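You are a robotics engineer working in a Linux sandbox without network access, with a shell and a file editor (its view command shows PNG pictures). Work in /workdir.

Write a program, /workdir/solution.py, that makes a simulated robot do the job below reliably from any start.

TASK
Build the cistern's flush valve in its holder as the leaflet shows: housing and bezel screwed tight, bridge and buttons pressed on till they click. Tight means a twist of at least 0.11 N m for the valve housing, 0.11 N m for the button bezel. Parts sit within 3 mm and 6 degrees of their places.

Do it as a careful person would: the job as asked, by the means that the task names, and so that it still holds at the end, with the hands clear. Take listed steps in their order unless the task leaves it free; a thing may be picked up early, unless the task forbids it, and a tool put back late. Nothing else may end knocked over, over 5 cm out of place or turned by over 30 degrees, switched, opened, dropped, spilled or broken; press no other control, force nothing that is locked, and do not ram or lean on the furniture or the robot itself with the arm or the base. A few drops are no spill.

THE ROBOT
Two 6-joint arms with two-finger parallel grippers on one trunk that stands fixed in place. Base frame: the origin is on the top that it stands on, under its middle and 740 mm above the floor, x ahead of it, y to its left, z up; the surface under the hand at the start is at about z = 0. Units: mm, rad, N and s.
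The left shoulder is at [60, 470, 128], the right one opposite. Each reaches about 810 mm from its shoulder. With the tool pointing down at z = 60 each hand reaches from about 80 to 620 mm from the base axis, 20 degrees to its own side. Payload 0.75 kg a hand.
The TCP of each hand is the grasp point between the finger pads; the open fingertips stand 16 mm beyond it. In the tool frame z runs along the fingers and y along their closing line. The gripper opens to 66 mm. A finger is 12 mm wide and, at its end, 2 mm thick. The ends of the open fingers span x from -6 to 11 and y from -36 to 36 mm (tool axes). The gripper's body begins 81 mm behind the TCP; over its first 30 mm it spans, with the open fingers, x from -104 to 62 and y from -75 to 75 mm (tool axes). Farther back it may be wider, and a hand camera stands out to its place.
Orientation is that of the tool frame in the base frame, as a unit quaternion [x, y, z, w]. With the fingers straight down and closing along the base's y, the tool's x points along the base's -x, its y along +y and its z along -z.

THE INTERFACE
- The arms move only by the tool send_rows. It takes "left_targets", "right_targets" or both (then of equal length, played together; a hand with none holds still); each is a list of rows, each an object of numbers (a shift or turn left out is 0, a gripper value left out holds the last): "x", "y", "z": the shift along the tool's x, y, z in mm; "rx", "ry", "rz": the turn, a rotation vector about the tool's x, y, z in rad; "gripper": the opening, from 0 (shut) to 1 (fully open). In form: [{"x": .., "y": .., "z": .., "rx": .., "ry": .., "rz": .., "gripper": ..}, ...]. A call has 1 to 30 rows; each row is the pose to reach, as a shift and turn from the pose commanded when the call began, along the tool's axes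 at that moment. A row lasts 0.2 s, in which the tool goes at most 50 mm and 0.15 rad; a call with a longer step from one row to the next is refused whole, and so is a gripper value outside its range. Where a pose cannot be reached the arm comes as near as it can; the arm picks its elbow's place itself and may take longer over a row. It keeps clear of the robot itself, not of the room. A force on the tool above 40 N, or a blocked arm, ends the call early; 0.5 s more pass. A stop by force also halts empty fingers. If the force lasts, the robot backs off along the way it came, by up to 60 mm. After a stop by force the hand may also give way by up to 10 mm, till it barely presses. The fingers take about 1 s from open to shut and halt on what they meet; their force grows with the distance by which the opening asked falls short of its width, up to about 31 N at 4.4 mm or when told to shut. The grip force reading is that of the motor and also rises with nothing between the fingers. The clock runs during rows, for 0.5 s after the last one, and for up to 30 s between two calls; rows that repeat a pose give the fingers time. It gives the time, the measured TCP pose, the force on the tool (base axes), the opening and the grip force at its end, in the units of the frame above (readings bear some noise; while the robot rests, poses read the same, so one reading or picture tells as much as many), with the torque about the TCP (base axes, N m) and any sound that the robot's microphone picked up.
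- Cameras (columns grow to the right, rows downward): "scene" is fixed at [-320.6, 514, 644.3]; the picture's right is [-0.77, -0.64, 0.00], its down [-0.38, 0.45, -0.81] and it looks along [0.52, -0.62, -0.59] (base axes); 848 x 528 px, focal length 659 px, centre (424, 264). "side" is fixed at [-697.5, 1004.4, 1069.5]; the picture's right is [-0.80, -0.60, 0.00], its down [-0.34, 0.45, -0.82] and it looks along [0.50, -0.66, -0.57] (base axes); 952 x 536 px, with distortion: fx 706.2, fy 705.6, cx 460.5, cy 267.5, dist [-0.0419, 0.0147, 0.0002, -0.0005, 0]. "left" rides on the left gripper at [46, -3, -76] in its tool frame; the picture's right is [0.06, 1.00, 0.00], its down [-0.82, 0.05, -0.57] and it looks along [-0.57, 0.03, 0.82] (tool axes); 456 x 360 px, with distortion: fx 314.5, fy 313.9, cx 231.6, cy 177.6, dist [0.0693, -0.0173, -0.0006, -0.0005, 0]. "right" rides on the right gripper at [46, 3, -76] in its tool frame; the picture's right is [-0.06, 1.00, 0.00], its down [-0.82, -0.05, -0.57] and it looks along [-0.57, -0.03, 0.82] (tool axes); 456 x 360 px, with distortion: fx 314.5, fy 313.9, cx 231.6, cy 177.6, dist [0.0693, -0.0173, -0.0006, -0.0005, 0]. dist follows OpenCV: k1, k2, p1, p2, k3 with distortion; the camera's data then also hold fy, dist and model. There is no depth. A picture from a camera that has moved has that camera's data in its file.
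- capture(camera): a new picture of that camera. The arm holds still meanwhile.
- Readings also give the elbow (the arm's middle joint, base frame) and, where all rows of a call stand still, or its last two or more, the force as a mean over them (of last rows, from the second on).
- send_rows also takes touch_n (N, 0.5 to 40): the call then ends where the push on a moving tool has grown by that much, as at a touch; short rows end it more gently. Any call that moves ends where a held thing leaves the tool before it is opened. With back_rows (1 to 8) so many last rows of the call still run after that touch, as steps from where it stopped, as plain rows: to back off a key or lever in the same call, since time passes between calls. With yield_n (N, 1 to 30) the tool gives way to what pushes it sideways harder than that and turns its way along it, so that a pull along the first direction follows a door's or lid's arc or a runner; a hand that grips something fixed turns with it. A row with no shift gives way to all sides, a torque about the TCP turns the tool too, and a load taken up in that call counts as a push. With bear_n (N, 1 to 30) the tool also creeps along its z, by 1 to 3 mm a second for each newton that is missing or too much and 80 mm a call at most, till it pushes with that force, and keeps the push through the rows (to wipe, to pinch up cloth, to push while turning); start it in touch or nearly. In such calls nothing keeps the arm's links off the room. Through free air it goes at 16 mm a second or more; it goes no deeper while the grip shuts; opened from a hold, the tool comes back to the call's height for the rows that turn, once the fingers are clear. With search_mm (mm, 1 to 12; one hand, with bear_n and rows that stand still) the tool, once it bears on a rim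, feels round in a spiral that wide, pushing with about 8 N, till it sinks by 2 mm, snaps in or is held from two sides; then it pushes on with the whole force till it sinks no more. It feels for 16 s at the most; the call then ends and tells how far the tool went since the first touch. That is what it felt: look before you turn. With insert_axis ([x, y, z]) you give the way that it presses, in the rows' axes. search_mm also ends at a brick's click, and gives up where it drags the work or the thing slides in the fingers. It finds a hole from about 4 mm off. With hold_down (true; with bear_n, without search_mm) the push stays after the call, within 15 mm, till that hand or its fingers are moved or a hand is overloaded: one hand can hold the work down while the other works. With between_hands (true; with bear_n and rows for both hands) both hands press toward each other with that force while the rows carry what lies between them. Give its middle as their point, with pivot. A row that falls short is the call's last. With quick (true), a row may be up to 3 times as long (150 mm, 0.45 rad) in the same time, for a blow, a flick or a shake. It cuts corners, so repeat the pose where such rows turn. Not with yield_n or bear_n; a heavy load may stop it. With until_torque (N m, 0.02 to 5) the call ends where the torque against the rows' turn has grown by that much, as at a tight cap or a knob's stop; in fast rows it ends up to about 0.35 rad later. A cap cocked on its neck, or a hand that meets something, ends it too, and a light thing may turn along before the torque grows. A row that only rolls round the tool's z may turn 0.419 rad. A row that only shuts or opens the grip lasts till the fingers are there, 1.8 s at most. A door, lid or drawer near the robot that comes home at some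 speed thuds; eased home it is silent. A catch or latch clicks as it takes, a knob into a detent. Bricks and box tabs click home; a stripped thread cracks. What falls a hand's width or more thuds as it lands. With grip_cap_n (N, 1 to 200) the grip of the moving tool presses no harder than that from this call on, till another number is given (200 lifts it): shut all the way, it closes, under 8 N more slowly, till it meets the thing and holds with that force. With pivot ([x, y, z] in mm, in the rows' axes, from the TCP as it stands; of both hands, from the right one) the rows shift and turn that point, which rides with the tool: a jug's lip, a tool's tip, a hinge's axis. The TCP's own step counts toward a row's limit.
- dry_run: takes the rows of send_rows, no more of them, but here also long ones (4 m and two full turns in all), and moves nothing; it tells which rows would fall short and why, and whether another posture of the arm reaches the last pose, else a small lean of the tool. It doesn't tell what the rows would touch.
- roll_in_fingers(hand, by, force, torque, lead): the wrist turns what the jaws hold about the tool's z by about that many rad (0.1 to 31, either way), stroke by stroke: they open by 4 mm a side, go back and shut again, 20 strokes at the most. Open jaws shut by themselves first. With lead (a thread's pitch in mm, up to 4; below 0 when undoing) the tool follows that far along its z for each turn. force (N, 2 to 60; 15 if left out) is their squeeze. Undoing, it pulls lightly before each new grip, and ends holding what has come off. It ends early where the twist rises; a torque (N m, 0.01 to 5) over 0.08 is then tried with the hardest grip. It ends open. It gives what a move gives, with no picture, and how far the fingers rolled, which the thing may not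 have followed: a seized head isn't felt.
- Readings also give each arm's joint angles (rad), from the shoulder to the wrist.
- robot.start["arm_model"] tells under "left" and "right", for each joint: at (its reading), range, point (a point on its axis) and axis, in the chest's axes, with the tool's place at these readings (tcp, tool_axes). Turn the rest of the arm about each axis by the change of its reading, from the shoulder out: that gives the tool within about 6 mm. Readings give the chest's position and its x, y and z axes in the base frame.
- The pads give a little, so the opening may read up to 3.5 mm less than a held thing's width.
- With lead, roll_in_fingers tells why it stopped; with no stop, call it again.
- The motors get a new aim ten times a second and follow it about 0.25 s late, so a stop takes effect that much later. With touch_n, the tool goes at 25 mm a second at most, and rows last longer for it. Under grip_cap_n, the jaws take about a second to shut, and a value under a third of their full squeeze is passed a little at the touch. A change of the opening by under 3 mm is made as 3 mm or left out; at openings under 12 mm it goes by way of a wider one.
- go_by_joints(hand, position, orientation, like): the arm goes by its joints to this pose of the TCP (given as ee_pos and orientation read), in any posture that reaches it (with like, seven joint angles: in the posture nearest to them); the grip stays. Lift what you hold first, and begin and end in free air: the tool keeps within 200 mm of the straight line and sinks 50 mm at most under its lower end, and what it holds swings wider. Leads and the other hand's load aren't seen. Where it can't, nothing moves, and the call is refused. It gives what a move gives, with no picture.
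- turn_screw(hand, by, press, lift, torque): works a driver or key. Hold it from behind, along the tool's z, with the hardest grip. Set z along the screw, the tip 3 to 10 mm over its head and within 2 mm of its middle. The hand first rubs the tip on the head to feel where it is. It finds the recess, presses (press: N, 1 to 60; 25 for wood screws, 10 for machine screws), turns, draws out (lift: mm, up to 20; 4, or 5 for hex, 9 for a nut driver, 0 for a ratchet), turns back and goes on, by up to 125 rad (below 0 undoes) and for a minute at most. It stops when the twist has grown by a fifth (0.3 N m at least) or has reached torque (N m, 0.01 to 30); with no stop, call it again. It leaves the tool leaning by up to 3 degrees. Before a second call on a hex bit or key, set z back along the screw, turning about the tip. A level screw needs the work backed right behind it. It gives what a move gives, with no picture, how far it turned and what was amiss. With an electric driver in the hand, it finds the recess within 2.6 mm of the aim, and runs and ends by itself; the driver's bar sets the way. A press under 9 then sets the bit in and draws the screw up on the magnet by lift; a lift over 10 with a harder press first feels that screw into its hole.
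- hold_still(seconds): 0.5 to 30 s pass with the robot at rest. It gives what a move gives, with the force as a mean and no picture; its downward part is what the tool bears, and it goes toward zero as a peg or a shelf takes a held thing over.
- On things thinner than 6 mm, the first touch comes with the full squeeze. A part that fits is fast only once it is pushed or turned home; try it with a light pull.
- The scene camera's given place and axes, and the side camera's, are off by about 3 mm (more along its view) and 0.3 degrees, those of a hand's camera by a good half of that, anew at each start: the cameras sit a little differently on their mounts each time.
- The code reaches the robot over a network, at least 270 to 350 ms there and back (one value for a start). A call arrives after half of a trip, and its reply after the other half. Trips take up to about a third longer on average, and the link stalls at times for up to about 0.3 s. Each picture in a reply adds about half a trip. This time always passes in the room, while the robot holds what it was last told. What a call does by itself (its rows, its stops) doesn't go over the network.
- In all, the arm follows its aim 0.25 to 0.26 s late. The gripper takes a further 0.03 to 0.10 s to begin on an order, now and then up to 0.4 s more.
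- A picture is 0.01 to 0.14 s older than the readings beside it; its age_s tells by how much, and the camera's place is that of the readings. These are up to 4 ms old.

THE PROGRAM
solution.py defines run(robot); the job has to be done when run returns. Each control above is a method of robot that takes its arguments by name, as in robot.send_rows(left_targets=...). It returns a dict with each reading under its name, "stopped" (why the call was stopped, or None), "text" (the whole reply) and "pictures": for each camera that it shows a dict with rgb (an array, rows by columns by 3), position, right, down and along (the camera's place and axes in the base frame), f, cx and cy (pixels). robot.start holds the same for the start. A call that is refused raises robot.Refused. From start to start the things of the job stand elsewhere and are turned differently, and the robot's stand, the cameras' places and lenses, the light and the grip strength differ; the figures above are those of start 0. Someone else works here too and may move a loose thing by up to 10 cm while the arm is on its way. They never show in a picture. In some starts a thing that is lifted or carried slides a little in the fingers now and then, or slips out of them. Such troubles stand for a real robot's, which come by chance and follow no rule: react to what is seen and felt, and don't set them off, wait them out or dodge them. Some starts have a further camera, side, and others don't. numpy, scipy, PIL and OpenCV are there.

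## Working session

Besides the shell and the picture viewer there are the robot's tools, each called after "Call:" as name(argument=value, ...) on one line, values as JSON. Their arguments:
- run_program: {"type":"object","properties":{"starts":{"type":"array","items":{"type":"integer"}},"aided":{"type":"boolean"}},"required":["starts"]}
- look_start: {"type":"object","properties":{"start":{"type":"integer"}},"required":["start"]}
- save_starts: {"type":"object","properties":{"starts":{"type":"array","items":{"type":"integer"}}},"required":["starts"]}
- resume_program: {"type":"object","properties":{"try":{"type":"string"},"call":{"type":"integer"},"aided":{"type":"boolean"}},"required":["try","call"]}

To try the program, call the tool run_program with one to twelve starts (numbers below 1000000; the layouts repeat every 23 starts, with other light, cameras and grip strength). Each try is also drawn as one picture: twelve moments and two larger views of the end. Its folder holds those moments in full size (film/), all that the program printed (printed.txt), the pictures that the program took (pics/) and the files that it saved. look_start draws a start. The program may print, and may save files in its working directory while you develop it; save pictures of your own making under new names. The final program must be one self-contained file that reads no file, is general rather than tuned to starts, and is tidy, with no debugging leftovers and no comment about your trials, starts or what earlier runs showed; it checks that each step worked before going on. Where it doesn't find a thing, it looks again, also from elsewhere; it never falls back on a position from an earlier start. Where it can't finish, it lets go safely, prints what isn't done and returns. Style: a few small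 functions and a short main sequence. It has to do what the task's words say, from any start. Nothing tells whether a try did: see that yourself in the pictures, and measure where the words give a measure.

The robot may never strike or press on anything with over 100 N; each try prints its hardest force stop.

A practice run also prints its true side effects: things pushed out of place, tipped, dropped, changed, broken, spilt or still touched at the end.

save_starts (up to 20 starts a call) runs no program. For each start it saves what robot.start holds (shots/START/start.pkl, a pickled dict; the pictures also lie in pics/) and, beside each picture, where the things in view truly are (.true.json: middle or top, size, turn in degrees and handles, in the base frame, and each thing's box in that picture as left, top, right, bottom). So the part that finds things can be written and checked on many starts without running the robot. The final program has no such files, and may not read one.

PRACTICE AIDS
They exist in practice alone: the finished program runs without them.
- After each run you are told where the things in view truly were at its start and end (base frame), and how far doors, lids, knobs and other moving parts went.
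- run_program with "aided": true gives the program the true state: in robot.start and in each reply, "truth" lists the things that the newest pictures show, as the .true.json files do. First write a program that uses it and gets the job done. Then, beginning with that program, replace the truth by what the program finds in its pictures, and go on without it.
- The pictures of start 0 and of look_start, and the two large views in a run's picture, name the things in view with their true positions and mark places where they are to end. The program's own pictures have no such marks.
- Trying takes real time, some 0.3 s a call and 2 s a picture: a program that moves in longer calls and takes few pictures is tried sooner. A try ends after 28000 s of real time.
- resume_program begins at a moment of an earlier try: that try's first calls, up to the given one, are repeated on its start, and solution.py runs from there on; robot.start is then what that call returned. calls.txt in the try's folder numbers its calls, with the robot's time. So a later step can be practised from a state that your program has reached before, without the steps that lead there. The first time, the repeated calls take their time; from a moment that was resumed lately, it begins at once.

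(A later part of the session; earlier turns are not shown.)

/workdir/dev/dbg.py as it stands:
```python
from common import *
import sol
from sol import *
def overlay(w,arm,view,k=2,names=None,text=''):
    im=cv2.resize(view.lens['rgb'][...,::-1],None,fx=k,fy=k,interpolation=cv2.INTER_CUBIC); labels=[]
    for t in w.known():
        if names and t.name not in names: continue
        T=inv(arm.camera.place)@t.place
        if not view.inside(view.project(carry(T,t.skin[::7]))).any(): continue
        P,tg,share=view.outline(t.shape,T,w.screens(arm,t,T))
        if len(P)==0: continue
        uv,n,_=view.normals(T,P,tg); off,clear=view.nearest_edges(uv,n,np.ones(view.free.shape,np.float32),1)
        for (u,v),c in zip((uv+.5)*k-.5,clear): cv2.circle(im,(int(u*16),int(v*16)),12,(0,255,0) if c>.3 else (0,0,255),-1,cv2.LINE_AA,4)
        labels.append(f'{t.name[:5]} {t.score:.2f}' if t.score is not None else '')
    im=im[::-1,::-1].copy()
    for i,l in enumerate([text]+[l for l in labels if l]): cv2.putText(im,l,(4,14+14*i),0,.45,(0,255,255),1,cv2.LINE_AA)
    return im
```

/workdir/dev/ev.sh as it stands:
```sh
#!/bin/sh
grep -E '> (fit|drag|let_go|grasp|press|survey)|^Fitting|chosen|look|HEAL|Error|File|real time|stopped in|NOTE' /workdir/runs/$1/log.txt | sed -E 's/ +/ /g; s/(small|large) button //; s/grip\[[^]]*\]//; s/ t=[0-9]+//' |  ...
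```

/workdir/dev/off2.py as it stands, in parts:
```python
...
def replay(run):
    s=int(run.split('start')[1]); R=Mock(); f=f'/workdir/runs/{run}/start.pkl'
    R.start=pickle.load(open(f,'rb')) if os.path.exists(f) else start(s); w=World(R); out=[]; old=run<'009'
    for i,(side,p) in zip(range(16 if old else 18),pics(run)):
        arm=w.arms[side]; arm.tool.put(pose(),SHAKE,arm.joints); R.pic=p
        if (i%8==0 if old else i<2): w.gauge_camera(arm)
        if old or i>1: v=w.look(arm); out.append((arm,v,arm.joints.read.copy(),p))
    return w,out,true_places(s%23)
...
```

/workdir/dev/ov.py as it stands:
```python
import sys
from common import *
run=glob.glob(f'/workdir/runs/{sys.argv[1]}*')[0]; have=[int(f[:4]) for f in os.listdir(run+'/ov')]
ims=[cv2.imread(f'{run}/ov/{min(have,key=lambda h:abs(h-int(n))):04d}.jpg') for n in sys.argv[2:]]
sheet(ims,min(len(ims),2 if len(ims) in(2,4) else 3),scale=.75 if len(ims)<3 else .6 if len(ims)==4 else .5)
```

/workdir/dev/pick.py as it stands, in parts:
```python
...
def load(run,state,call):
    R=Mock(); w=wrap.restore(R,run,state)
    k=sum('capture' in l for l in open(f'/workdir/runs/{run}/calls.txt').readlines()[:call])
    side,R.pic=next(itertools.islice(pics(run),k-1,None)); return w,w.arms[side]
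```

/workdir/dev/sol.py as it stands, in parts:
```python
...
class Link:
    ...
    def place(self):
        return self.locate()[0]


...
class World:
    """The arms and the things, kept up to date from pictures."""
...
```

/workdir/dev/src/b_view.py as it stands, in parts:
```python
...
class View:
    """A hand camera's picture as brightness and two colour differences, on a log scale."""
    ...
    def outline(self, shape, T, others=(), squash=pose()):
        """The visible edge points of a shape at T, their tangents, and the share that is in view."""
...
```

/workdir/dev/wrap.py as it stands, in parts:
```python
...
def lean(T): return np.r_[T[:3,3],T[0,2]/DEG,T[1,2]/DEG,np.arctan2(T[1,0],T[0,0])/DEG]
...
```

Call:
run_program(starts=[226,232,233,234,235,236,237,238,239,240,241,242], aided=true)

```text
start 226: the program ran to its end; ended at 1179 s after 862 calls; force stops 0; side effects: none; picture: runs/048_start226/film.png
truly, at the start (base frame, mm): rubber seal middle [128.0, 124.0, 9.0], turned -77.0 degrees; valve piston middle [-25.0, 141.0, 44.0], turned -66.0 degrees; overflow tube middle [170.0, -242.0, 63.0], turned -90.0 degrees; float middle [165.0, 186.0, 18.0], turned -95.0 degrees; stop collar middle [81.0, 349.0, 7.0], turned -103.0 degrees; push rod middle [170.0, -152.0, 30.0], turned -90.0 degrees; push rod middle [170.0, -192.0, 30.0], turned -90.0 degrees; valve housing middle [57.0, 254.0, 55.0], turned -102.0 degrees; valve bridge middle [-5.0, -132.0, 17.0], turned -66.0 degrees; button bezel middle [151.0, -353.0, 22.0], turned -57.0 degrees; large flush button middle [57.0, -271.0, 11.0], turned -99.0 degrees; small flush button middle [4.0, -337.0, 11.0], turned -124.0 degrees; leaflet middle [388.0, 98.0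, 133.0], turned -104.0 degrees; valve outlet middle [130.0, -6.0, 81.0], turned -90.0 degrees
truly, at the end (base frame, mm): rubber seal middle [130.0, -1.0, 47.0], turned -85.0 degrees; valve piston middle [130.0, -2.0, 100.0], turned -7.0 degrees; overflow tube middle [128.0, -55.0, 93.0], turned -62.0 degrees; float middle [130.0, 51.0, 96.0], turned -111.0 degrees; stop collar middle [131.0, 51.0, 121.0], turned -115.0 degrees; push rod middle [130.0, 9.0, 174.0], turned -149.0 degrees; push rod middle [129.0, -12.0, 174.0], turned -59.0 degrees; valve housing middle [130.0, -1.0, 93.0], turned -84.0 degrees; valve bridge middle [129.0, -6.0, 157.0], turned -92.0 degrees; button bezel middle [130.0, -1.0, 184.0], turned -28.0 degrees; large flush button middle [129.0, -11.0, 207.0], turned -89.0 degrees; small flush button middle [130.0, 11.0, 207.0], turned -90.0 degrees; leaflet middle [388.0, 98.0, 133.0], turned -104.0 degrees; valve outlet middle [129.0, -7.0, 81.0], turned -91.0 degrees

start 232: the program ran to its end; ended at 1818 s after 1880 calls; force stops 0; side effects: ut flush small on the floor; picture: runs/048_start232/film.png
truly, at the start (base frame, mm): rubber seal middle [117.0, 111.0, 9.0], turned -64.0 degrees; valve piston middle [18.0, 129.0, 44.0], turned -98.0 degrees; overflow tube middle [170.0, -242.0, 63.0], turned -90.0 degrees; float middle [144.0, 185.0, 18.0], turned -92.0 degrees; push rod middle [170.0, -152.0, 30.0], turned -90.0 degrees; push rod middle [170.0, -192.0, 30.0], turned -90.0 degrees; valve housing middle [99.0, 257.0, 55.0], turned -81.0 degrees; valve bridge middle [56.0, -170.0, 17.0], turned -89.0 degrees; button bezel middle [228.0, -310.0, 22.0], turned -52.0 degrees; large flush button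 middle [29.0, -281.0, 11.0], turned -76.0 degrees; small flush button middle [45.0, -348.0, 11.0], turned -128.0 degrees; leaflet middle [356.0, 2.0, 133.0], turned -93.0 degrees; valve outlet middle [130.0, -5.0, 81.0], turned -90.0 degrees
truly, at the end (base frame, mm): rubber seal middle [129.0, 1.0, 47.0], turned 97.0 degrees; valve piston middle [129.0, 1.0, 100.0], turned -111.0 degrees; overflow tube middle [130.0, -53.0, 93.0], turned -60.0 degrees; float middle [130.0, 53.0, 96.0], turned -115.0 degrees; stop collar middle [129.0, 53.0, 121.0], turned -145.0 degrees; push rod middle [129.0, 11.0, 174.0], turned -79.0 degrees; push rod middle [129.0, -9.0, 174.0], turned -57.0 degrees; valve housing middle [130.0, 1.0, 93.0], turned -81.0 degrees; valve bridge middle [129.0, -4.0, 157.0], turned -91.0 degrees; button bezel middle [130.0, 1.0, 184.0], turned -66.0 degrees; large flush button middle [29.0, -281.0, 11.0], turned -76.0 degrees; valve outlet middle [130.0, -5.0, 81.0], turned -90.0 degrees; leaflet middle [460.0, -74.0, 133.0], turned -92.0 degrees

start 233: the program ran to its end; ended at 1347 s after 717 calls; force stops 0; side effects: none; picture: runs/048_start233/film.png
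truly, at the start (base frame, mm): rubber seal middle [20.0, -114.0, 9.0], turned 116.0 degrees; valve piston middle [196.0, -139.0, 44.0], turned 86.0 degrees; overflow tube middle [130.0, 242.0, 63.0], turned 90.0 degrees; float middle [135.0, -258.0, 18.0], turned 62.0 degrees; stop collar middle [221.0, -371.0, 7.0], turned 57.0 degrees; push rod middle [130.0, 152.0, 30.0], turned 90.0 degrees; push rod middle [130.0, 192.0, 30.0], turned 90.0 degrees; valve housing middle [266.0, -284.0, 55.0], turned 123.0 degrees; valve bridge middle [315.0, 175.0, 17.0], turned 106.0 degrees; button bezel middle [54.0, 318.0, 22.0], turned 121.0 degrees; large flush button middle [209.0, 181.0, 11.0], turned 134.0 degrees; small flush button middle [251.0, 361.0, 11.0], turned 46.0 degrees; valve outlet middle [170.0, 5.0, 81.0], turned 90.0 degrees
truly, at the end (base frame, mm): rubber seal middle [169.0, 1.0, 47.0], turned 29.0 degrees; valve piston middle [170.0, 1.0, 100.0], turned 82.0 degrees; overflow tube middle [173.0, 55.0, 93.0], turned 71.0 degrees; float middle [166.0, -51.0, 96.0], turned 73.0 degrees; stop collar middle [166.0, -51.0, 121.0], turned 110.0 degrees; push rod middle [170.0, 11.0, 174.0], turned 98.0 degrees; push rod middle [169.0, -9.0, 174.0], turned 83.0 degrees; valve housing middle [169.0, 1.0, 93.0], turned 151.0 degrees; valve bridge middle [170.0, 6.0, 157.0], turned 87.0 degrees; button bezel middle [169.0, 1.0, 184.0], turned 135.0 degrees; large flush button middle [209.0, 181.0, 11.0], turned 134.0 degrees; small flush button middle [169.0, -11.0, 207.0], turned 88.0 degrees; valve outlet middle [170.0, 6.0, 81.0], turned 87.0 degrees

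start 234: the program ran to its end; ended at 1337 s after 832 calls; force stops 0; side effects: none; picture: runs/048_start234/film.png
truly, at the start (base frame, mm): rubber seal middle [217.0, 82.0, 9.0], turned -86.0 degrees; valve piston middle [80.0, 130.0, 44.0], turned -71.0 degrees; overflow tube middle [170.0, -242.0, 63.0], turned -90.0 degrees; float middle [209.0, 143.0, 18.0], turned -89.0 degrees; stop collar middle [228.0, 271.0, 7.0], turned -85.0 degrees; push rod middle [170.0, -152.0, 30.0], turned -90.0 degrees; push rod middle [170.0, -192.0, 30.0], turned -90.0 degrees; valve housing middle [11.0, 305.0, 55.0], turned -123.0 degrees; valve bridge middle [27.0, -138.0, 17.0], turned -83.0 degrees; button bezel middle [207.0, -362.0, 22.0], turned -60.0 degrees; large flush button middle [41.0, -254.0, 11.0], turned -57.0 degrees; small flush button middle [-12.0, -329.0, 11.0], turned -112.0 degrees; leaflet middle [381.0, -64.0, 133.0], turned -97.0 degrees; valve outlet middle [130.0, -6.0, 81.0], turned -90.0 degrees
truly, at the end (base frame, mm): rubber seal middle [131.0, 0.0, 47.0], turned -41.0 degrees; valve piston middle [131.0, -1.0, 100.0], turned -74.0 degrees; overflow tube middle [128.0, -54.0, 93.0], turned -64.0 degrees; float middle [134.0, 51.0, 96.0], turned -109.0 degrees; stop collar middle [134.0, 51.0, 121.0], turned -91.0 degrees; push rod middle [130.0, -11.0, 174.0], turned -83.0 degrees; push rod middle [132.0, 10.0, 174.0], turned -83.0 degrees; valve housing middle [131.0, -1.0, 93.0], turned -104.0 degrees; valve bridge middle [131.0, -5.0, 157.0], turned -94.0 degrees; button bezel middle [131.0, -1.0, 184.0], turned -16.0 degrees; large flush button middle [130.0, -10.0, 207.0], turned -94.0 degrees;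 small flush button middle [132.0, 12.0, 207.0], turned -93.0 degrees; leaflet middle [381.0, -64.0, 133.0], turned -97.0 degrees; valve outlet middle [131.0, -6.0, 81.0], turned -93.0 degrees

start 235: the program ran to its end; ended at 1103 s after 703 calls; force stops 0; side effects: none; picture: runs/048_start235/film.png
truly, at the start (base frame, mm): rubber seal middle [252.0, 48.0, 9.0], turned -117.0 degrees; valve piston middle [49.0, 178.0, 44.0], turned -79.0 degrees; overflow tube middle [170.0, -242.0, 63.0], turned -90.0 degrees; float middle [129.0, 125.0, 18.0], turned -70.0 degrees; stop collar middle [92.0, 350.0, 7.0], turned -60.0 degrees; push rod middle [170.0, -152.0, 30.0], turned -90.0 degrees; push rod middle [170.0, -192.0, 30.0], turned -90.0 degrees; valve housing middle [-18.0, 248.0, 55.0], turned -89.0 degrees; valve bridge middle [70.0, -159.0, 17.0], turned -75.0 degrees; button bezel middle [295.0, -336.0, 22.0], turned -99.0 degrees; large flush button middle [142.0, -320.0, 11.0], turned -82.0 degrees; small flush button middle [68.0, -300.0, 11.0], turned -122.0 degrees; leaflet middle [466.0, 29.0, 133.0], turned -85.0 degrees; valve outlet middle [130.0, -6.0, 81.0], turned -90.0 degrees
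truly, at the end (base frame, mm): rubber seal middle [130.0, 0.0, 47.0], turned -121.0 degrees; valve piston middle [131.0, -1.0, 100.0], turned -67.0 degrees; overflow tube middle [128.0, -55.0, 93.0], turned -63.0 degrees; float middle [133.0, 50.0, 96.0], turned -117.0 degrees; stop collar middle [133.0, 51.0, 121.0], turned -78.0 degrees; push rod middle [130.0, -11.0, 174.0], turned -82.0 degrees; push rod middle [131.0, 8.0, 174.0], turned -82.0 degrees; valve housing middle [131.0, -1.0, 93.0], turned -56.0 degrees; valve bridge middle [130.0, -6.0, 157.0], turned -93.0 degrees; button bezel middle [131.0, -1.0, 184.0], turned -21.0 degrees; large flush button middle [130.0, -10.0, 207.0], turned -93.0 degrees; small flush button middle [131.0, 11.0, 207.0], turned -96.0 degrees; valve outlet middle [130.0, -6.0, 81.0], turned -93.0 degrees

start 236: the program ran to its end; ended at 1171 s after 719 calls; force stops 0; side effects: none; picture: runs/048_start236/film.png
truly, at the start (base frame, mm): rubber seal middle [101.0, -121.0, 9.0], turned 114.0 degrees; valve piston middle [212.0, -102.0, 44.0], turned 73.0 degrees; overflow tube middle [130.0, 242.0, 63.0], turned 90.0 degrees; float middle [203.0, -228.0, 18.0], turned 107.0 degrees; stop collar middle [26.0, -321.0, 7.0], turned 107.0 degrees; push rod middle [130.0, 152.0, 30.0], turned 90.0 degrees; push rod middle [130.0, 192.0, 30.0], turned 90.0 degrees; valve housing middle [292.0, -272.0, 55.0], turned 70.0 degrees; valve bridge middle [270.0, 109.0, 17.0], turned 93.0 degrees; button bezel middle [162.0, 335.0, 22.0], turned 64.0 degrees; large flush button middle [318.0, 229.0, 11.0], turned 129.0 degrees; small flush button middle [325.0, 291.0, 11.0], turned 93.0 degrees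; valve outlet middle [170.0, 5.0, 81.0], turned 90.0 degrees
truly, at the end (base frame, mm): rubber seal middle [170.0, 0.0, 47.0], turned 82.0 degrees; valve piston middle [170.0, 1.0, 100.0], turned 57.0 degrees; overflow tube middle [172.0, 54.0, 93.0], turned 73.0 degrees; float middle [169.0, -52.0, 96.0], turned 134.0 degrees; stop collar middle [168.0, -52.0, 121.0], turned 89.0 degrees; push rod middle [170.0, -10.0, 174.0], turned 123.0 degrees; push rod middle [170.0, 10.0, 174.0], turned 77.0 degrees; valve housing middle [170.0, 0.0, 93.0], turned 103.0 degrees; valve bridge middle [170.0, 5.0, 157.0], turned 88.0 degrees; button bezel middle [170.0, 0.0, 184.0], turned 48.0 degrees; large flush button middle [170.0, 9.0, 207.0], turned 89.0 degrees; small flush button middle [170.0, -12.0, 207.0], turned 87.0 degrees; valve outlet middle [170.0, 6.0, 81.0], turned 88.0 degrees

start 237: the program ran to its end; ended at 1464 s after 1403 calls; force stops 0; side effects: none; picture: runs/048_start237/film.png
truly, at the start (base frame, mm): rubber seal middle [61.0, 111.0, 9.0], turned -87.0 degrees; valve piston middle [26.0, 204.0, 44.0], turned -63.0 degrees; overflow tube middle [170.0, -242.0, 63.0], turned -90.0 degrees; float middle [165.0, 188.0, 18.0], turned -124.0 degrees; stop collar middle [239.0, 278.0, 7.0], turned -109.0 degrees; push rod middle [170.0, -152.0, 30.0], turned -90.0 degrees; push rod middle [170.0, -192.0, 30.0], turned -90.0 degrees; valve housing middle [29.0, 318.0, 55.0], turned -60.0 degrees; valve bridge middle [-17.0, -131.0, 17.0], turned -84.0 degrees; button bezel middle [282.0, -285.0, 22.0], turned -98.0 degrees; large flush button middle [71.0, -307.0, 11.0], turned -49.0 degrees; small flush button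 middle [181.0, -378.0, 11.0], turned -87.0 degrees; leaflet middle [380.0, 4.0, 133.0], turned -101.0 degrees; valve outlet middle [130.0, -5.0, 81.0], turned -90.0 degrees
truly, at the end (base frame, mm): rubber seal middle [131.0, 0.0, 47.0], turned -78.0 degrees; valve piston middle [131.0, -1.0, 100.0], turned -52.0 degrees; overflow tube middle [128.0, -54.0, 93.0], turned -73.0 degrees; float middle [134.0, 51.0, 96.0], turned -143.0 degrees; stop collar middle [134.0, 51.0, 121.0], turned -99.0 degrees; push rod middle [130.0, -11.0, 174.0], turned -82.0 degrees; push rod middle [131.0, 9.0, 174.0], turned -82.0 degrees; valve housing middle [131.0, -1.0, 93.0], turned -29.0 degrees; valve bridge middle [131.0, -5.0, 157.0], turned -93.0 degrees; button bezel middle [131.0, -1.0, 184.0], turned -19.0 degrees; large flush button middle [130.0, -10.0, 207.0], turned -94.0 degrees; small flush button middle [132.0, 12.0, 207.0], turned -93.0 degrees; valve outlet middle [131.0, -6.0, 81.0], turned -93.0 degrees; leaflet middle [380.0, 4.0, 133.0], turned -101.0 degrees

start 238: the program ran to its end; ended at 1260 s after 767 calls; force stops 0; side effects: none; picture: runs/048_start238/film.png
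truly, at the start (base frame, mm): rubber seal middle [119.0, 197.0, 9.0], turned -62.0 degrees; valve piston middle [44.0, 104.0, 44.0], turned -86.0 degrees; overflow tube middle [170.0, -192.0, 63.0], turned -90.0 degrees; float middle [102.0, 275.0, 18.0], turned -112.0 degrees; stop collar middle [276.0, 394.0, 7.0], turned -93.0 degrees; push rod middle [170.0, -102.0, 30.0], turned -90.0 degrees; push rod middle [170.0, -142.0, 30.0], turned -90.0 degrees; valve housing middle [-20.0, 196.0, 55.0], turned -126.0 degrees; valve bridge middle [64.0, -149.0, 17.0], turned -85.0 degrees; button bezel middle [199.0, -266.0, 22.0], turned -83.0 degrees; large flush button middle [-39.0, -164.0, 11.0], turned -77.0 degrees; small flush button middle [26.0, -272.0, 11.0], turned -88.0 degrees; leaflet middle [383.0, -73.0, 133.0], turned -80.0 degrees; valve outlet middle [130.0, 45.0, 81.0], turned -90.0 degrees
truly, at the end (base frame, mm): rubber seal middle [131.0, 51.0, 47.0], turned -86.0 degrees; valve piston middle [131.0, 50.0, 100.0], turned -134.0 degrees; overflow tube middle [128.0, -3.0, 93.0], turned -79.0 degrees; float middle [134.0, 101.0, 96.0], turned -129.0 degrees; stop collar middle [134.0, 102.0, 121.0], turned -168.0 degrees; push rod middle [131.0, 40.0, 174.0], turned -82.0 degrees; push rod middle [132.0, 61.0, 174.0], turned -82.0 degrees; valve housing middle [131.0, 50.0, 93.0], turned -111.0 degrees; valve bridge middle [131.0, 45.0, 157.0], turned -93.0 degrees; button bezel middle [131.0, 50.0, 184.0], turned -55.0 degrees; large flush button middle [131.0, 41.0, 207.0], turned -93.0 degrees; small flush button middle [132.0, 62.0, 207.0], turned -92.0 degrees; valve outlet middle [131.0, 45.0, 81.0], turned -94.0 degrees; leaflet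 middle [383.0, -73.0, 133.0], turned -80.0 degrees

start 239: the program ran to its end; ended at 1312 s after 1002 calls; force stops 0; side effects: none; picture: runs/048_start239/film.png
truly, at the start (base frame, mm): rubber seal middle [209.0, 119.0, 9.0], turned -118.0 degrees; valve piston middle [-28.0, 95.0, 44.0], turned -115.0 degrees; overflow tube middle [170.0, -242.0, 63.0], turned -90.0 degrees; float middle [221.0, 240.0, 18.0], turned -122.0 degrees; stop collar middle [233.0, 363.0, 7.0], turned -53.0 degrees; push rod middle [170.0, -152.0, 30.0], turned -90.0 degrees; push rod middle [170.0, -192.0, 30.0], turned -90.0 degrees; valve housing middle [14.0, 264.0, 55.0], turned -87.0 degrees; valve bridge middle [24.0, -170.0, 17.0], turned -59.0 degrees; button bezel middle [190.0, -349.0, 22.0], turned -79.0 degrees; large flush button middle [-10.0, -285.0, 11.0], turned -110.0 degrees; small flush button middle [81.0, -329.0, 11.0], turned -105.0 degrees; leaflet middle [395.0, -58.0, 133.0], turned -101.0 degrees; valve outlet middle [130.0, -6.0, 81.0], turned -90.0 degrees
truly, at the end (base frame, mm): rubber seal middle [131.0, 0.0, 47.0], turned -105.0 degrees; valve piston middle [131.0, 0.0, 100.0], turned 31.0 degrees; overflow tube middle [128.0, -53.0, 93.0], turned -64.0 degrees; float middle [135.0, 52.0, 96.0], turned -161.0 degrees; stop collar middle [134.0, 52.0, 121.0], turned -56.0 degrees; push rod middle [131.0, -10.0, 174.0], turned -82.0 degrees; push rod middle [132.0, 10.0, 174.0], turned -83.0 degrees; valve housing middle [131.0, 0.0, 93.0], turned -75.0 degrees; valve bridge middle [131.0, -5.0, 157.0], turned -94.0 degrees; button bezel middle [131.0, 0.0, 184.0], turned -49.0 degrees; large flush button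 middle [131.0, -9.0, 207.0], turned -94.0 degrees; small flush button middle [132.0, 12.0, 207.0], turned -96.0 degrees; leaflet middle [395.0, -58.0, 133.0], turned -101.0 degrees; valve outlet middle [131.0, -6.0, 81.0], turned -93.0 degrees

start 240: the program ran to its end; ended at 1666 s after 1466 calls; force stops 0; side effects: none; picture: runs/048_start240/film.png
truly, at the start (base frame, mm): rubber seal middle [217.0, -239.0, 9.0], turned 96.0 degrees; valve piston middle [297.0, -185.0, 44.0], turned 88.0 degrees; overflow tube middle [130.0, 142.0, 63.0], turned 90.0 degrees; float middle [132.0, -269.0, 18.0], turned 120.0 degrees; stop collar middle [192.0, -372.0, 7.0], turned 67.0 degrees; push rod middle [130.0, 52.0, 30.0], turned 90.0 degrees; push rod middle [130.0, 92.0, 30.0], turned 90.0 degrees; valve housing middle [267.0, -392.0, 55.0], turned 112.0 degrees; valve bridge middle [302.0, 100.0, 17.0], turned 89.0 degrees; button bezel middle [34.0, 259.0, 22.0], turned 72.0 degrees; large flush button middle [177.0, 228.0, 11.0], turned 92.0 degrees; small flush button middle [252.0, 193.0, 11.0], turned 100.0 degrees; valve outlet middle [170.0, -94.0, 81.0], turned 90.0 degrees
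truly, at the end (base frame, mm): rubber seal middle [169.0, -101.0, 47.0], turned 89.0 degrees; valve piston middle [170.0, -101.0, 100.0], turned 110.0 degrees; overflow tube middle [172.0, -47.0, 93.0], turned 72.0 degrees; float middle [167.0, -153.0, 96.0], turned 131.0 degrees; stop collar middle [167.0, -152.0, 121.0], turned 109.0 degrees; push rod middle [169.0, -111.0, 174.0], turned 72.0 degrees; push rod middle [170.0, -91.0, 174.0], turned 28.0 degrees; valve housing middle [169.0, -101.0, 93.0], turned 171.0 degrees; valve bridge middle [169.0, -96.0, 157.0], turned 87.0 degrees; button bezel middle [169.0, -101.0, 184.0], turned 88.0 degrees; large flush button middle [170.0, -92.0, 207.0], turned 88.0 degrees; small flush button middle [169.0, -113.0, 207.0], turned 90.0 degrees; valve outlet middle [169.0, -95.0, 81.0], turned 87.0 degrees

start 241: the program ran to its end; ended at 1299 s after 929 calls; force stops 1, the hardest at 40 N; side effects: none; picture: runs/048_start241/film.png
truly, at the start (base frame, mm): rubber seal middle [157.0, 136.0, 9.0], turned -61.0 degrees; valve piston middle [-26.0, 127.0, 44.0], turned -90.0 degrees; overflow tube middle [170.0, -242.0, 63.0], turned -90.0 degrees; float middle [262.0, 220.0, 18.0], turned -65.0 degrees; stop collar middle [185.0, 223.0, 7.0], turned -129.0 degrees; push rod middle [170.0, -152.0, 30.0], turned -90.0 degrees; push rod middle [170.0, -192.0, 30.0], turned -90.0 degrees; valve housing middle [31.0, 264.0, 55.0], turned -101.0 degrees; valve bridge middle [34.0, -163.0, 17.0], turned -65.0 degrees; button bezel middle [278.0, -307.0, 22.0], turned -125.0 degrees; large flush button middle [20.0, -297.0, 11.0], turned -61.0 degrees; small flush button middle [91.0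, -326.0, 11.0], turned -92.0 degrees; leaflet middle [473.0, 112.0, 133.0], turned -93.0 degrees; valve outlet middle [130.0, -5.0, 81.0], turned -90.0 degrees
truly, at the end (base frame, mm): rubber seal middle [131.0, 0.0, 47.0], turned -45.0 degrees; valve piston middle [131.0, -1.0, 100.0], turned -47.0 degrees; overflow tube middle [128.0, -54.0, 93.0], turned -64.0 degrees; float middle [135.0, 51.0, 96.0], turned -98.0 degrees; stop collar middle [134.0, 51.0, 121.0], turned -163.0 degrees; push rod middle [130.0, -10.0, 174.0], turned -83.0 degrees; push rod middle [132.0, 10.0, 174.0], turned -83.0 degrees; valve housing middle [131.0, 0.0, 93.0], turned -88.0 degrees; valve bridge middle [131.0, -5.0, 157.0], turned -94.0 degrees; button bezel middle [131.0, 0.0, 184.0], turned -65.0 degrees; large flush button middle [130.0, -10.0, 207.0], turned -96.0 degrees; small flush button middle [132.0, 12.0, 207.0], turned -95.0 degrees; leaflet middle [473.0, 112.0, 133.0], turned -93.0 degrees; valve outlet middle [131.0, -6.0, 81.0], turned -94.0 degrees

start 242: the program ran to its end; ended at 1374 s after 1072 calls; force stops 1, the hardest at 40 N; side effects: none; picture: runs/048_start242/film.png
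truly, at the start (base frame, mm): rubber seal middle [40.0, 101.0, 9.0], turned -68.0 degrees; valve piston middle [68.0, 187.0, 44.0], turned -112.0 degrees; overflow tube middle [170.0, -192.0, 63.0], turned -90.0 degrees; float middle [158.0, 291.0, 18.0], turned -56.0 degrees; stop collar middle [259.0, 321.0, 7.0], turned -96.0 degrees; push rod middle [170.0, -102.0, 30.0], turned -90.0 degrees; push rod middle [170.0, -142.0, 30.0], turned -90.0 degrees; valve housing middle [-16.0, 307.0, 55.0], turned -83.0 degrees; valve bridge middle [-5.0, -137.0, 17.0], turned -72.0 degrees; button bezel middle [139.0, -301.0, 22.0], turned -57.0 degrees; large flush button middle [33.0, -265.0, 11.0], turned -90.0 degrees; small flush button middle [61.0, -325.0, 11.0], turned -83.0 degrees; leaflet middle [362.0, 42.0, 133.0], turned -83.0 degrees; valve outlet middle [130.0, 45.0, 81.0], turned -90.0 degrees
truly, at the end (base frame, mm): rubber seal middle [130.0, 51.0, 47.0], turned 95.0 degrees; valve piston middle [131.0, 51.0, 100.0], turned -99.0 degrees; overflow tube middle [128.0, -3.0, 93.0], turned -78.0 degrees; float middle [133.0, 102.0, 96.0], turned -89.0 degrees; stop collar middle [133.0, 102.0, 121.0], turned -84.0 degrees; push rod middle [130.0, 41.0, 174.0], turned -82.0 degrees; push rod middle [131.0, 61.0, 174.0], turned -82.0 degrees; valve housing middle [130.0, 51.0, 93.0], turned -38.0 degrees; valve bridge middle [130.0, 46.0, 157.0], turned -93.0 degrees; button bezel middle [130.0, 51.0, 184.0], turned -23.0 degrees; large flush button middle [130.0, 42.0, 207.0], turned -93.0 degrees; small flush button middle [131.0, 63.0, 207.0], turned -91.0 degrees; valve outlet middle [130.0, 46.0, 81.0], turned -93.0 degrees; leaflet middle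 [362.0, 42.0, 133.0], turned -83.0 degrees
```

```bash
cd /workdir/dev; for r in ../runs/048_*; do echo $r $(grep -E "^Fitting|^Not done" $r/log.txt | cut -c1-90 | uniq -c | tr -s ' ' | tr '\n' ' '); done; sh ev.sh 048_start232 130 | awk '/fit small button|fit #/{p=1} p' | head -60
```

```text
../runs/048_start226
../runs/048_start232 1 Fitting the small button: the small button is not where it was. 2 Fitting the small button: the small button is not to be seen. 2 Fitting the small button: the small button is not where it was. 1 Fitting the small button: no hand can get at the small button. 1 Not done: small button, large button.
../runs/048_start233 6 Fitting the large button: no hand can get at the large button. 1 Not done: large button.
../runs/048_start234 1 Fitting the large button: the large button is not where it was.
../runs/048_start235
../runs/048_start236
../runs/048_start237
../runs/048_start238 1 Fitting the large button: the large button is not where it was.
../runs/048_start239
../runs/048_start240 2 Fitting the bridge: the bridge has slipped out of the fingers. 1 Fitting the large button: the large button does not sit in its place.
../runs/048_start241
../runs/048_start242 1 Fitting the bridge: the bridge is not where it was.
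> fit #622
 chosen [ 47.8 -359.9 0.2 0. 0. -128.7] ['right', (16, -125), (16, -90)] 17.3 -12 -35 -13
 look 973 r loose 0.67 [360.9 -72.9 0.2 0.1 0.1 -35.3] true[353 -62] z[0 22] tilt 0 yaw -34 
 look 977 r loose 0.69 [360.8 -72.9 0.2 0.2 0.0 -35.2] true[353 -62] z[0 22] tilt 0 yaw -34 
 look 981 r loose 0.68 [360.8 -72.9 0.2 0.2 0.0 -35.1] true[353 -62] z[0 22] tilt 0 yaw -34 
 > grasp #981
 > drag #982
 > let_go #983
 chosen [ -37.9 -346.3 0. 0. 0. -163.2] ['right', (0, -90), (0, -90)] 17.3 -12 0 0
 look 1230 r loose 0.67 [343.0 -163.0 0.3 0.0 0.0 -68.1] true[341 -147] z[0 22] tilt 0 yaw -67 
 look 1234 r loose 0.70 [343.0 -163.0 0.4 0.0 0.0 -67.9] true[341 -147] z[0 22] tilt 0 yaw -67 
 look 1238 r loose 0.64 [343.0 -162.9 0.4 0.0 -0.0 -68.0] true[341 -147] z[0 22] tilt 0 yaw -67 
 > grasp #1238
 > drag #1239
 > let_go #1240
 chosen None ['right', (0, 180), (0, 180)]
 look 1261 r small button->lost
Fitting the small button: the is not where it was.
> fit #1267
 > survey #1268
 > survey #1285
Fitting the small button: the is not to be seen.
> fit #1308
 > survey #1309
 look 1319 r loose 0.41 [103.2 168.1 -3.3 55.7 13.1 -161.7] true[218 -36] z[-742 -720] tilt 90 yaw -14 small button->loose
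 look 1321 r small button->lost
 > survey #1326
Fitting the small button: the is not to be seen.
> fit #1349
 > survey #1350
 look 1362 r loose 0.39 [102.8 166.0 -3.2 55.4 14.3 -162.4] true[218 -36] z[-742 -720] tilt 90 yaw -14 small button->loose
 look 1364 r small button->lost
 > survey #1367
 look 1377 l loose 0.55 [-63.4 197.2 -3.6 43.0 -37.8 171.0] true[218 -36] z[-742 -720] tilt 90 yaw -14 small button->loose
 look 1379 l loose - [-63.4 197.1 -3.6 43.0 -37.8 170.8] true[218 -36] z[-742 -720] tilt 90 yaw -14 
 look 1381 l loose 0.00 [-63.4 197.1 -3.6 43.0 -37.8 170.8] true[218 -36] z[-742 -720] tilt 90 yaw -14 
 look 1383 l loose - [-63.4 197.1 -3.6 43.0 -37.8 170.8] true[218 -36] z[-742 -720] tilt 90 yaw -14 
 chosen [230. 160. 0. 0. -0. -93.3] ['left', (36, 180), (36, 180)] 40.8 -10 0 0
 look 1432 l loose 0.00 [-63.4 197.1 -3.6 43.0 -37.8 170.8] true[215 -43] z[-742 -720] tilt 90 yaw -18 
Fitting the small button: the is not where it was.
> fit #1441
 > survey #1442
 HEAL 1446 l outlet 0.39 0.52 [-1.3 -1.2 -0.4 -0.1 0.1 3.7]
 > survey #1459
 look 1469 r loose 0.51 [157.1 199.5 20.7 57.2 -0.5 5.3] true[216 -50] z[-742 -720] tilt 90 yaw -18 small button->loose
 look 1471 r loose 0.42 [157.5 199.6 21.0 57.1 -0.8 3.2] true[216 -50] z[-742 -720] tilt 90 yaw -18 
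 chosen [ -10. -200. 0. 0. 0. -29.6] ['right', (36, 0), (36, 0)] 40.8 -5 0 0
 look 1663 r loose 0.00 [157.5 199.6 21.0 57.1 -0.8 3.2] true[216 -50] z[-742 -720] tilt 90 yaw -18 
Fitting the small button: the is not where it was.
> fit #1669
 > survey #1670
 look 1672 r loose 0.37 [184.6 275.8 -3.7 54.4 18.0 -156.7] true[216 -50] z[-742 -720] tilt 90 yaw -18 small button->loose
 look 1674 r loose - [184.4 275.8 -3.7 54.3 18.0 -156.6] true[216 -50] z[-742 -720] tilt 90 yaw -18 
 look 1676 r loose - [184.4 275.8 -3.7 54.3 18.0 -156.6] true[216 -50] z[-742 -720] tilt 90 yaw -18 
 look 1678 r loose - [184.4 275.8 -3.7 54.3 18.0 -156.9] true[216 -50] z[-742 -720] tilt 90 yaw -18 
 look 1680 r loose - [184.5 275.8 -3.7 54.3 18.0 -157.0] true[216 -50] z[-742 -720] tilt 90 yaw -18 
 look 1682 r loose - [184.5 275.8 -3.7 54.3 18.0 -157.0] true[216 -50] z[-742 -720] tilt 90 yaw -18 
 look 1684 r loose 0.37 [191.1 263.1 -3.6 55.3 14.7 -163.7] true[216 -50] z[-742 -720] tilt 90 yaw -18 
 look 1686 r loose 0.05 [191.1 263.1 -3.6 55.3 14.7 -163.7] true[216 -50] z[-742 -720] tilt 90 yaw -18 
Fitting the small button: no hand can get at the small button.
```

```bash
cd /workdir/dev; grep -E "large" ../runs/048_start233/log.txt | grep -o -E "look [0-9]+ .|large[a-z ]*(:[0-9.]+|->[a-z]+)" | tr '\n' ' ' | cut -c1-900; echo; sh ev.sh 048_start233 130 | tail -22
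```

```text
look 6 l large button->loose look 22 r large:0.28 

 look 644 r held 0.65 [-0.3 -0.5 220.7 -1.0 0.1 -0.2]  true[-12 0] z[220 242] tilt 1 yaw 0 
 look 646 l held 0.71 [-1.1 0.7 215.4 -1.1 -0.1 0.2]  true[-12 1] z[215 237] tilt 1 yaw 0 
 look 647 r held 0.60 [-0.9 0.7 216.0 -1.0 -0.1 0.2]  true[-12 1] z[215 237] tilt 1 yaw 0 
 > let_go #656
 look 661 l set 0.65 [-0.5 0.2 197.2 -0.2 -0.5 0.8] true[-11 0] z[198 220] tilt 0 yaw 0 
 look 662 r set 0.60 [-0.2 0.2 198.1 -0.2 -0.5 0.3] true[-11 0] z[198 220] tilt 0 yaw 0 
 > press #662
 look 675 l set 0.61 [-0.1 0.3 196.8 -0.0 -0.7 0.6] true[-11 0] z[196 218] tilt 0 yaw 1 
 look 676 r set 0.56 [-0.1 0.2 196.8 -0.0 -0.6 0.6] true[-11 0] z[196 218] tilt 0 yaw 1 
> fit #676
Fitting the large button: no hand can get at the large button.
> fit #682
Fitting the large button: no hand can get at the large button.
> fit #690
Fitting the large button: no hand can get at the large button.
> fit #696
Fitting the large button: no hand can get at the large button.
> fit #703
Fitting the large button: no hand can get at the large button.
> fit #709
Fitting the large button: no hand can get at the large button.
real time 2610 cpu 212
```

```bash
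cd /workdir/dev; export OMP_NUM_THREADS=1; python - <<'E'
import pickle, sol, wrap
from sol import *
w,n,tr=pickle.load(open('../runs/048_start233/state_676.pkl','rb'))
for t in w.things.values(): print(t.name,t.state,wrap.lean(t.place),t.sightings,round(t.best_score,2))
print(tr['large flush button'])
E
python ov.py 048_start233 6 8 18 20
```

```text
holder loose [168.2   0.1   0.1  -0.2  -0.1  89.9] 101 0.91
outlet set [167.7   1.5  -0.3  -0.   -0.1  86.6] 82 0.69
seal set [167.3   1.   38.7  -0.5  -0.1  86.6] 20 0.92
piston set [167.9   1.8  56.2   0.2  -0.4  86.6] 33 0.82
housing set [167.5   1.8  38.3   0.1  -0.3  86.6] 39 0.78
tube set [170.9  56.   37.9   0.1  -0.6  86.6] 31 0.81
float set [164.3 -49.8  77.4   0.   -1.7  86.6] 67 0.83
collar set [164.3 -50.4 113.7   0.3  -0.2  86.6] 46 0.76
bridge set [167.8   1.4 140.1  -0.2  -0.2  86.6] 66 0.67
first rod set [167.   -8.3 152.    0.3  -0.9  86.6] 46 0.77
second rod set [167.8  12.1 152.4   0.6  -1.2  86.6] 46 0.79
bezel set [167.3   1.5 161.5   0.3   0.6  86.6] 37 0.69
large button loose [ 42.1 -16.4  -0.    0.1  -0.  166. ] 5 0.67
small button set [167.3   1.2 196.6   0.6  -0.2  87.2] 28 0.75
{'name': 'large flush button', 'centre': [209.0, 181.0, 11.0], 'size': [24.0, 42.0, 22.0], 'yaw': 134.0, 'tilt': 0, 'foot_top_z': [0.0, 22.0]}
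```

View /workdir/dev/m.png

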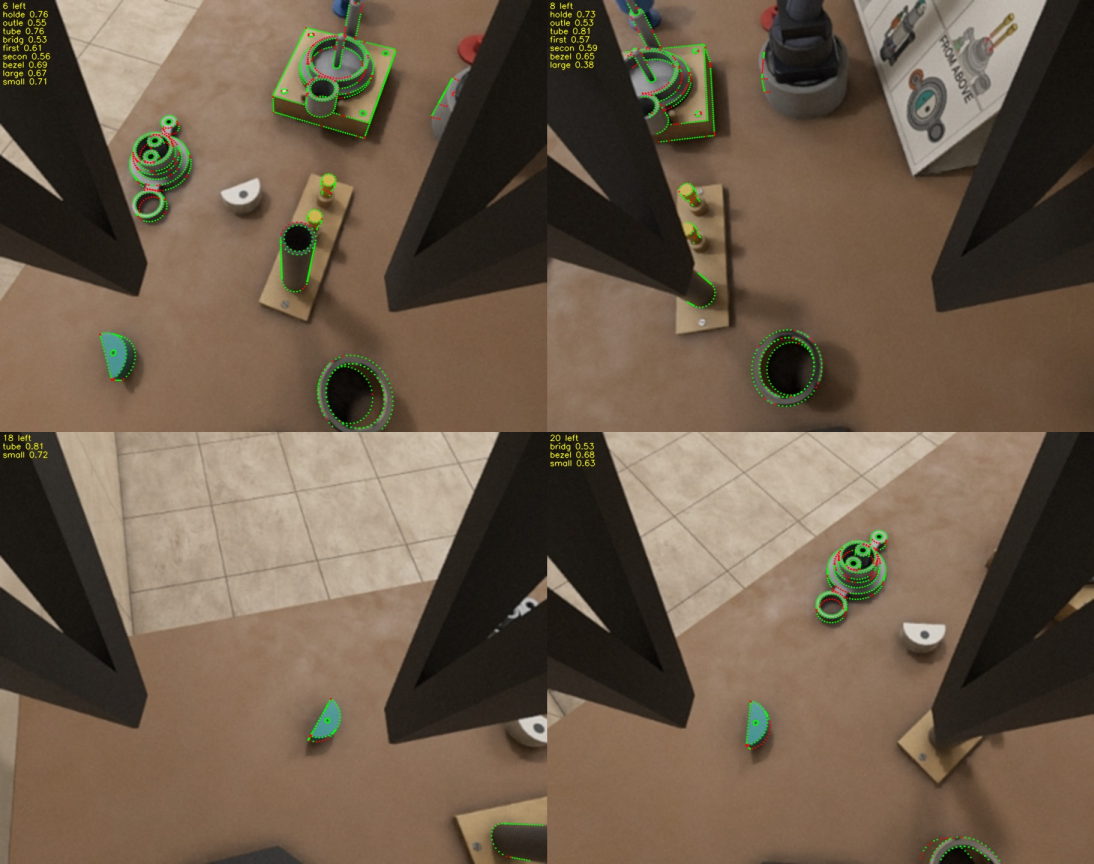

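```bash
cd /workdir/dev; cat t7.py keep.py | cut -c1-250; ls sv | tr '\n' ' '
```

```text
"""scores of true and false seek candidates"""
import sys
from off2 import *
rec=[]
fit0=View.fit; seek0=World.seek; cur=[None]
def seek(w,view,arm,thing):
    cur[0]=(w,arm,thing)
    try: seek0(w,view,arm,thing)
    finally: cur[0]=None
def fit(v,*a):
    r=fit0(v,*a)
    if cur[0]:
        w,arm,t=cur[0]; P=arm.camera.place@r[1]; key='rod' if 'rod' in t.name else t.name.split()[0]
        d=min(norm((carry(T,t.middle)-carry(P,t.middle))[:2]) for n,T in cur[1] if key in n)
        rec.append((t.name,r[0],d,cur[2]))
    return r
World.seek=seek; View.fit=fit
for run in sys.argv[2:]:
    cur[1:]=true_places(int(run.split('start')[1])%23),run
    w,out,W=replay(run)
    print(run,[round(float(t.best_score),2) for t in w.things.values() if not t.round],' '.join(f'{n[:5]}:{t.sightings}{err(t,W).round().astype(int).tolist() if t.state!="lost" else "LOST"}'.replace(' ','') for n,t in w.things.items() if t.state=='lo
pickle.dump(rec,open(sys.argv[1],'wb'))
"""keeps the survey pictures of runs under dev/kp"""
import sys,shutil,glob,os
for d in [d for a in sys.argv[1:] for d in glob.glob(f'/workdir/runs/{a}*')]:
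    out='/workdir/dev/kp/'+os.path.basename(d); os.makedirs(out,exist_ok=True)
    fs=[f for f in sorted(glob.glob(d+'/pics/*t.png'),key=lambda f:int(f.split('/')[-1].split('_')[0])) if '/000_' not in f][:34]
    for f in fs: shutil.copy(f,out); shutil.copy(f[:-3]+'json',out)
008_start1.pkl 008_start10.pkl 008_start14.pkl 008_start2.pkl 008_start20.pkl 008_start21.pkl 008_start3.pkl 008_start4.pkl 008_start6.pkl 008_start8.pkl 027_start1.pkl 027_start2.pkl 027_start3.pkl 027_start8.pkl 028_start46.pkl 028_start51.pkl 028_start52.pkl 028_start53.pkl 028_start54.pkl 028_start56.pkl 028_start58.pkl 028_start59.pkl 028_start60.pkl 028_start65.pkl 028_start66.pkl 028_start67.pkl 
```

```bash
cd /workdir/dev; cat off2.py t8.py| cut -c1-300; ls kp | tr '\n' ' '
```

```text
"""replays a run's survey; gives (world, [(arm, view, camera place)])"""
import sys,time
from common import *
import sol
from sol import *
from off1 import Mock,true_places,err
def pics(run):
    if os.path.exists(f'sv/{run}.pkl') and run<'030':
        L=[(a.side=='right',p) for a,q,p in pickle.load(open(f'sv/{run}.pkl','rb'))[1]]
        yield from ([] if run<'009' else [L[7],L[15]])+L; return
    for f in sorted(glob.glob(f'/workdir/runs/{run}/pics/*t.png') or glob.glob(f'kp/{run}/*t.png'),key=lambda f:int(f.split('/')[-1].split('_')[0])):
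        if '/000_' in f: continue
        p=json.load(open(f[:-3]+'json')); p['rgb']=cv2.imread(f)[...,::-1]; yield f.endswith('right.png'),p
def replay(run):
    s=int(run.split('start')[1]); R=Mock(); f=f'/workdir/runs/{run}/start.pkl'
    R.start=pickle.load(open(f,'rb')) if os.path.exists(f) else start(s); w=World(R); out=[]; old=run<'009'
    for i,(side,p) in zip(range(16 if old else 18),pics(run)):
        arm=w.arms[side]; arm.tool.put(pose(),SHAKE,arm.joints); R.pic=p
        if (i%8==0 if old else i<2): w.gauge_camera(arm)
        if old or i>1: v=w.look(arm); out.append((arm,v,arm.joints.read.copy(),p))
    return w,out,true_places(s%23)
if __name__=='__main__':
  for run in sys.argv[1:]:
    w,out,W=replay(run); R=w.robot
    for o in (w,*w.arms): o.robot=None
    print(run,' '.join(f'{n[:5]}:{t.sightings}{err(t,W).round().astype(int).tolist() if t.state!="lost" else "LOST"}'.replace(' ','') for n,t in w.things.items() if t.state=='lost' or t.sightings<2 or norm(err(t,W))>12),flush=True)
import pickle,numpy as np
rec=pickle.load(open('o1.pkl','rb'))+pickle.load(open('o2.pkl','rb'))
for n in sorted({r[0] for r in rec}):
    best={}
    for m,s,d,run in rec:
        if m==n and d<30: best[run]=max(best.get(run,0),s)
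    print(n,'true',np.round(sorted(best.values())[:5],2),'false',np.round(sorted(s for m,s,d,run in rec if m==n and d>=30)[-5:],2))
037_start162 038_start106 038_start122 038_start124 038_start162 038_start60 038_start86 x122 
```

```bash
cd /workdir/dev; export OMP_NUM_THREADS=1; python keep.py 039 040 045 046 048; sed -i 's/else start(s); w=World/else start(s%23); w=World/' off2.py; ls ../shots | tr '\n' ' '; python - <<'E'
from off2 import *
import wrap
fit0=View.fit; adopt0=World.adopt; cur=[None]
def adopt(w,view,arm,t,places,ls):
    cur[0]=(arm,t) if t.name=='large button' else None
    adopt0(w,view,arm,t,places,ls); cur[0]=None
def fit(v,outline,T,*a):
    r=fit0(v,outline,T,*a)
    if cur[0]:
        arm,t=cur[0]; print(round(r[0],2),wrap.lean(arm.camera.place@T),wrap.lean(arm.camera.place@r[1]),[(len(outline(x)[0]),round(outline(x)[2],2)) for x in (T,r[1])])
    return r
View.fit=fit; World.adopt=adopt
w,out,W=replay('048_start233')
E
```

```text
0 1 10 11 12 13 14 15 16 17 18 19 2 20 21 22 23 24 25 26 27 28 29 3 30 31 32 33 34 35 36 37 38 39 4 5 6 7 8 9 0.64 [224.8 178.2   0.   -0.    0.  135. ] [224.3 178.    0.1  -0.    0.  135.9] [(91, np.float64(1.0)), (91, np.float64(1.0))]
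0.64 [225.2 177.7   0.   -0.    0.  150. ] [224.3 178.    0.1  -0.   -0.  136.3] [(89, np.float64(1.0)), (91, np.float64(1.0))]
0.64 [224.7 177.7   0.   -0.    0.  120. ] [224.3 178.    0.1  -0.    0.  135.6] [(91, np.float64(1.0)), (91, np.float64(1.0))]
0.67 [ 56.5 -19.    0.   -0.    0.  180. ] [ 58.  -20.6   0.1  -0.    0.  172.5] [(56, np.float64(0.55)), (60, np.float64(0.59))]
0.32 [ 60.4 -16.    0.   -0.   -0.    0. ] [ 61.  -19.7  -0.   -0.   -0.    3.4] [(100, np.float64(1.0)), (101, np.float64(1.0))]
```

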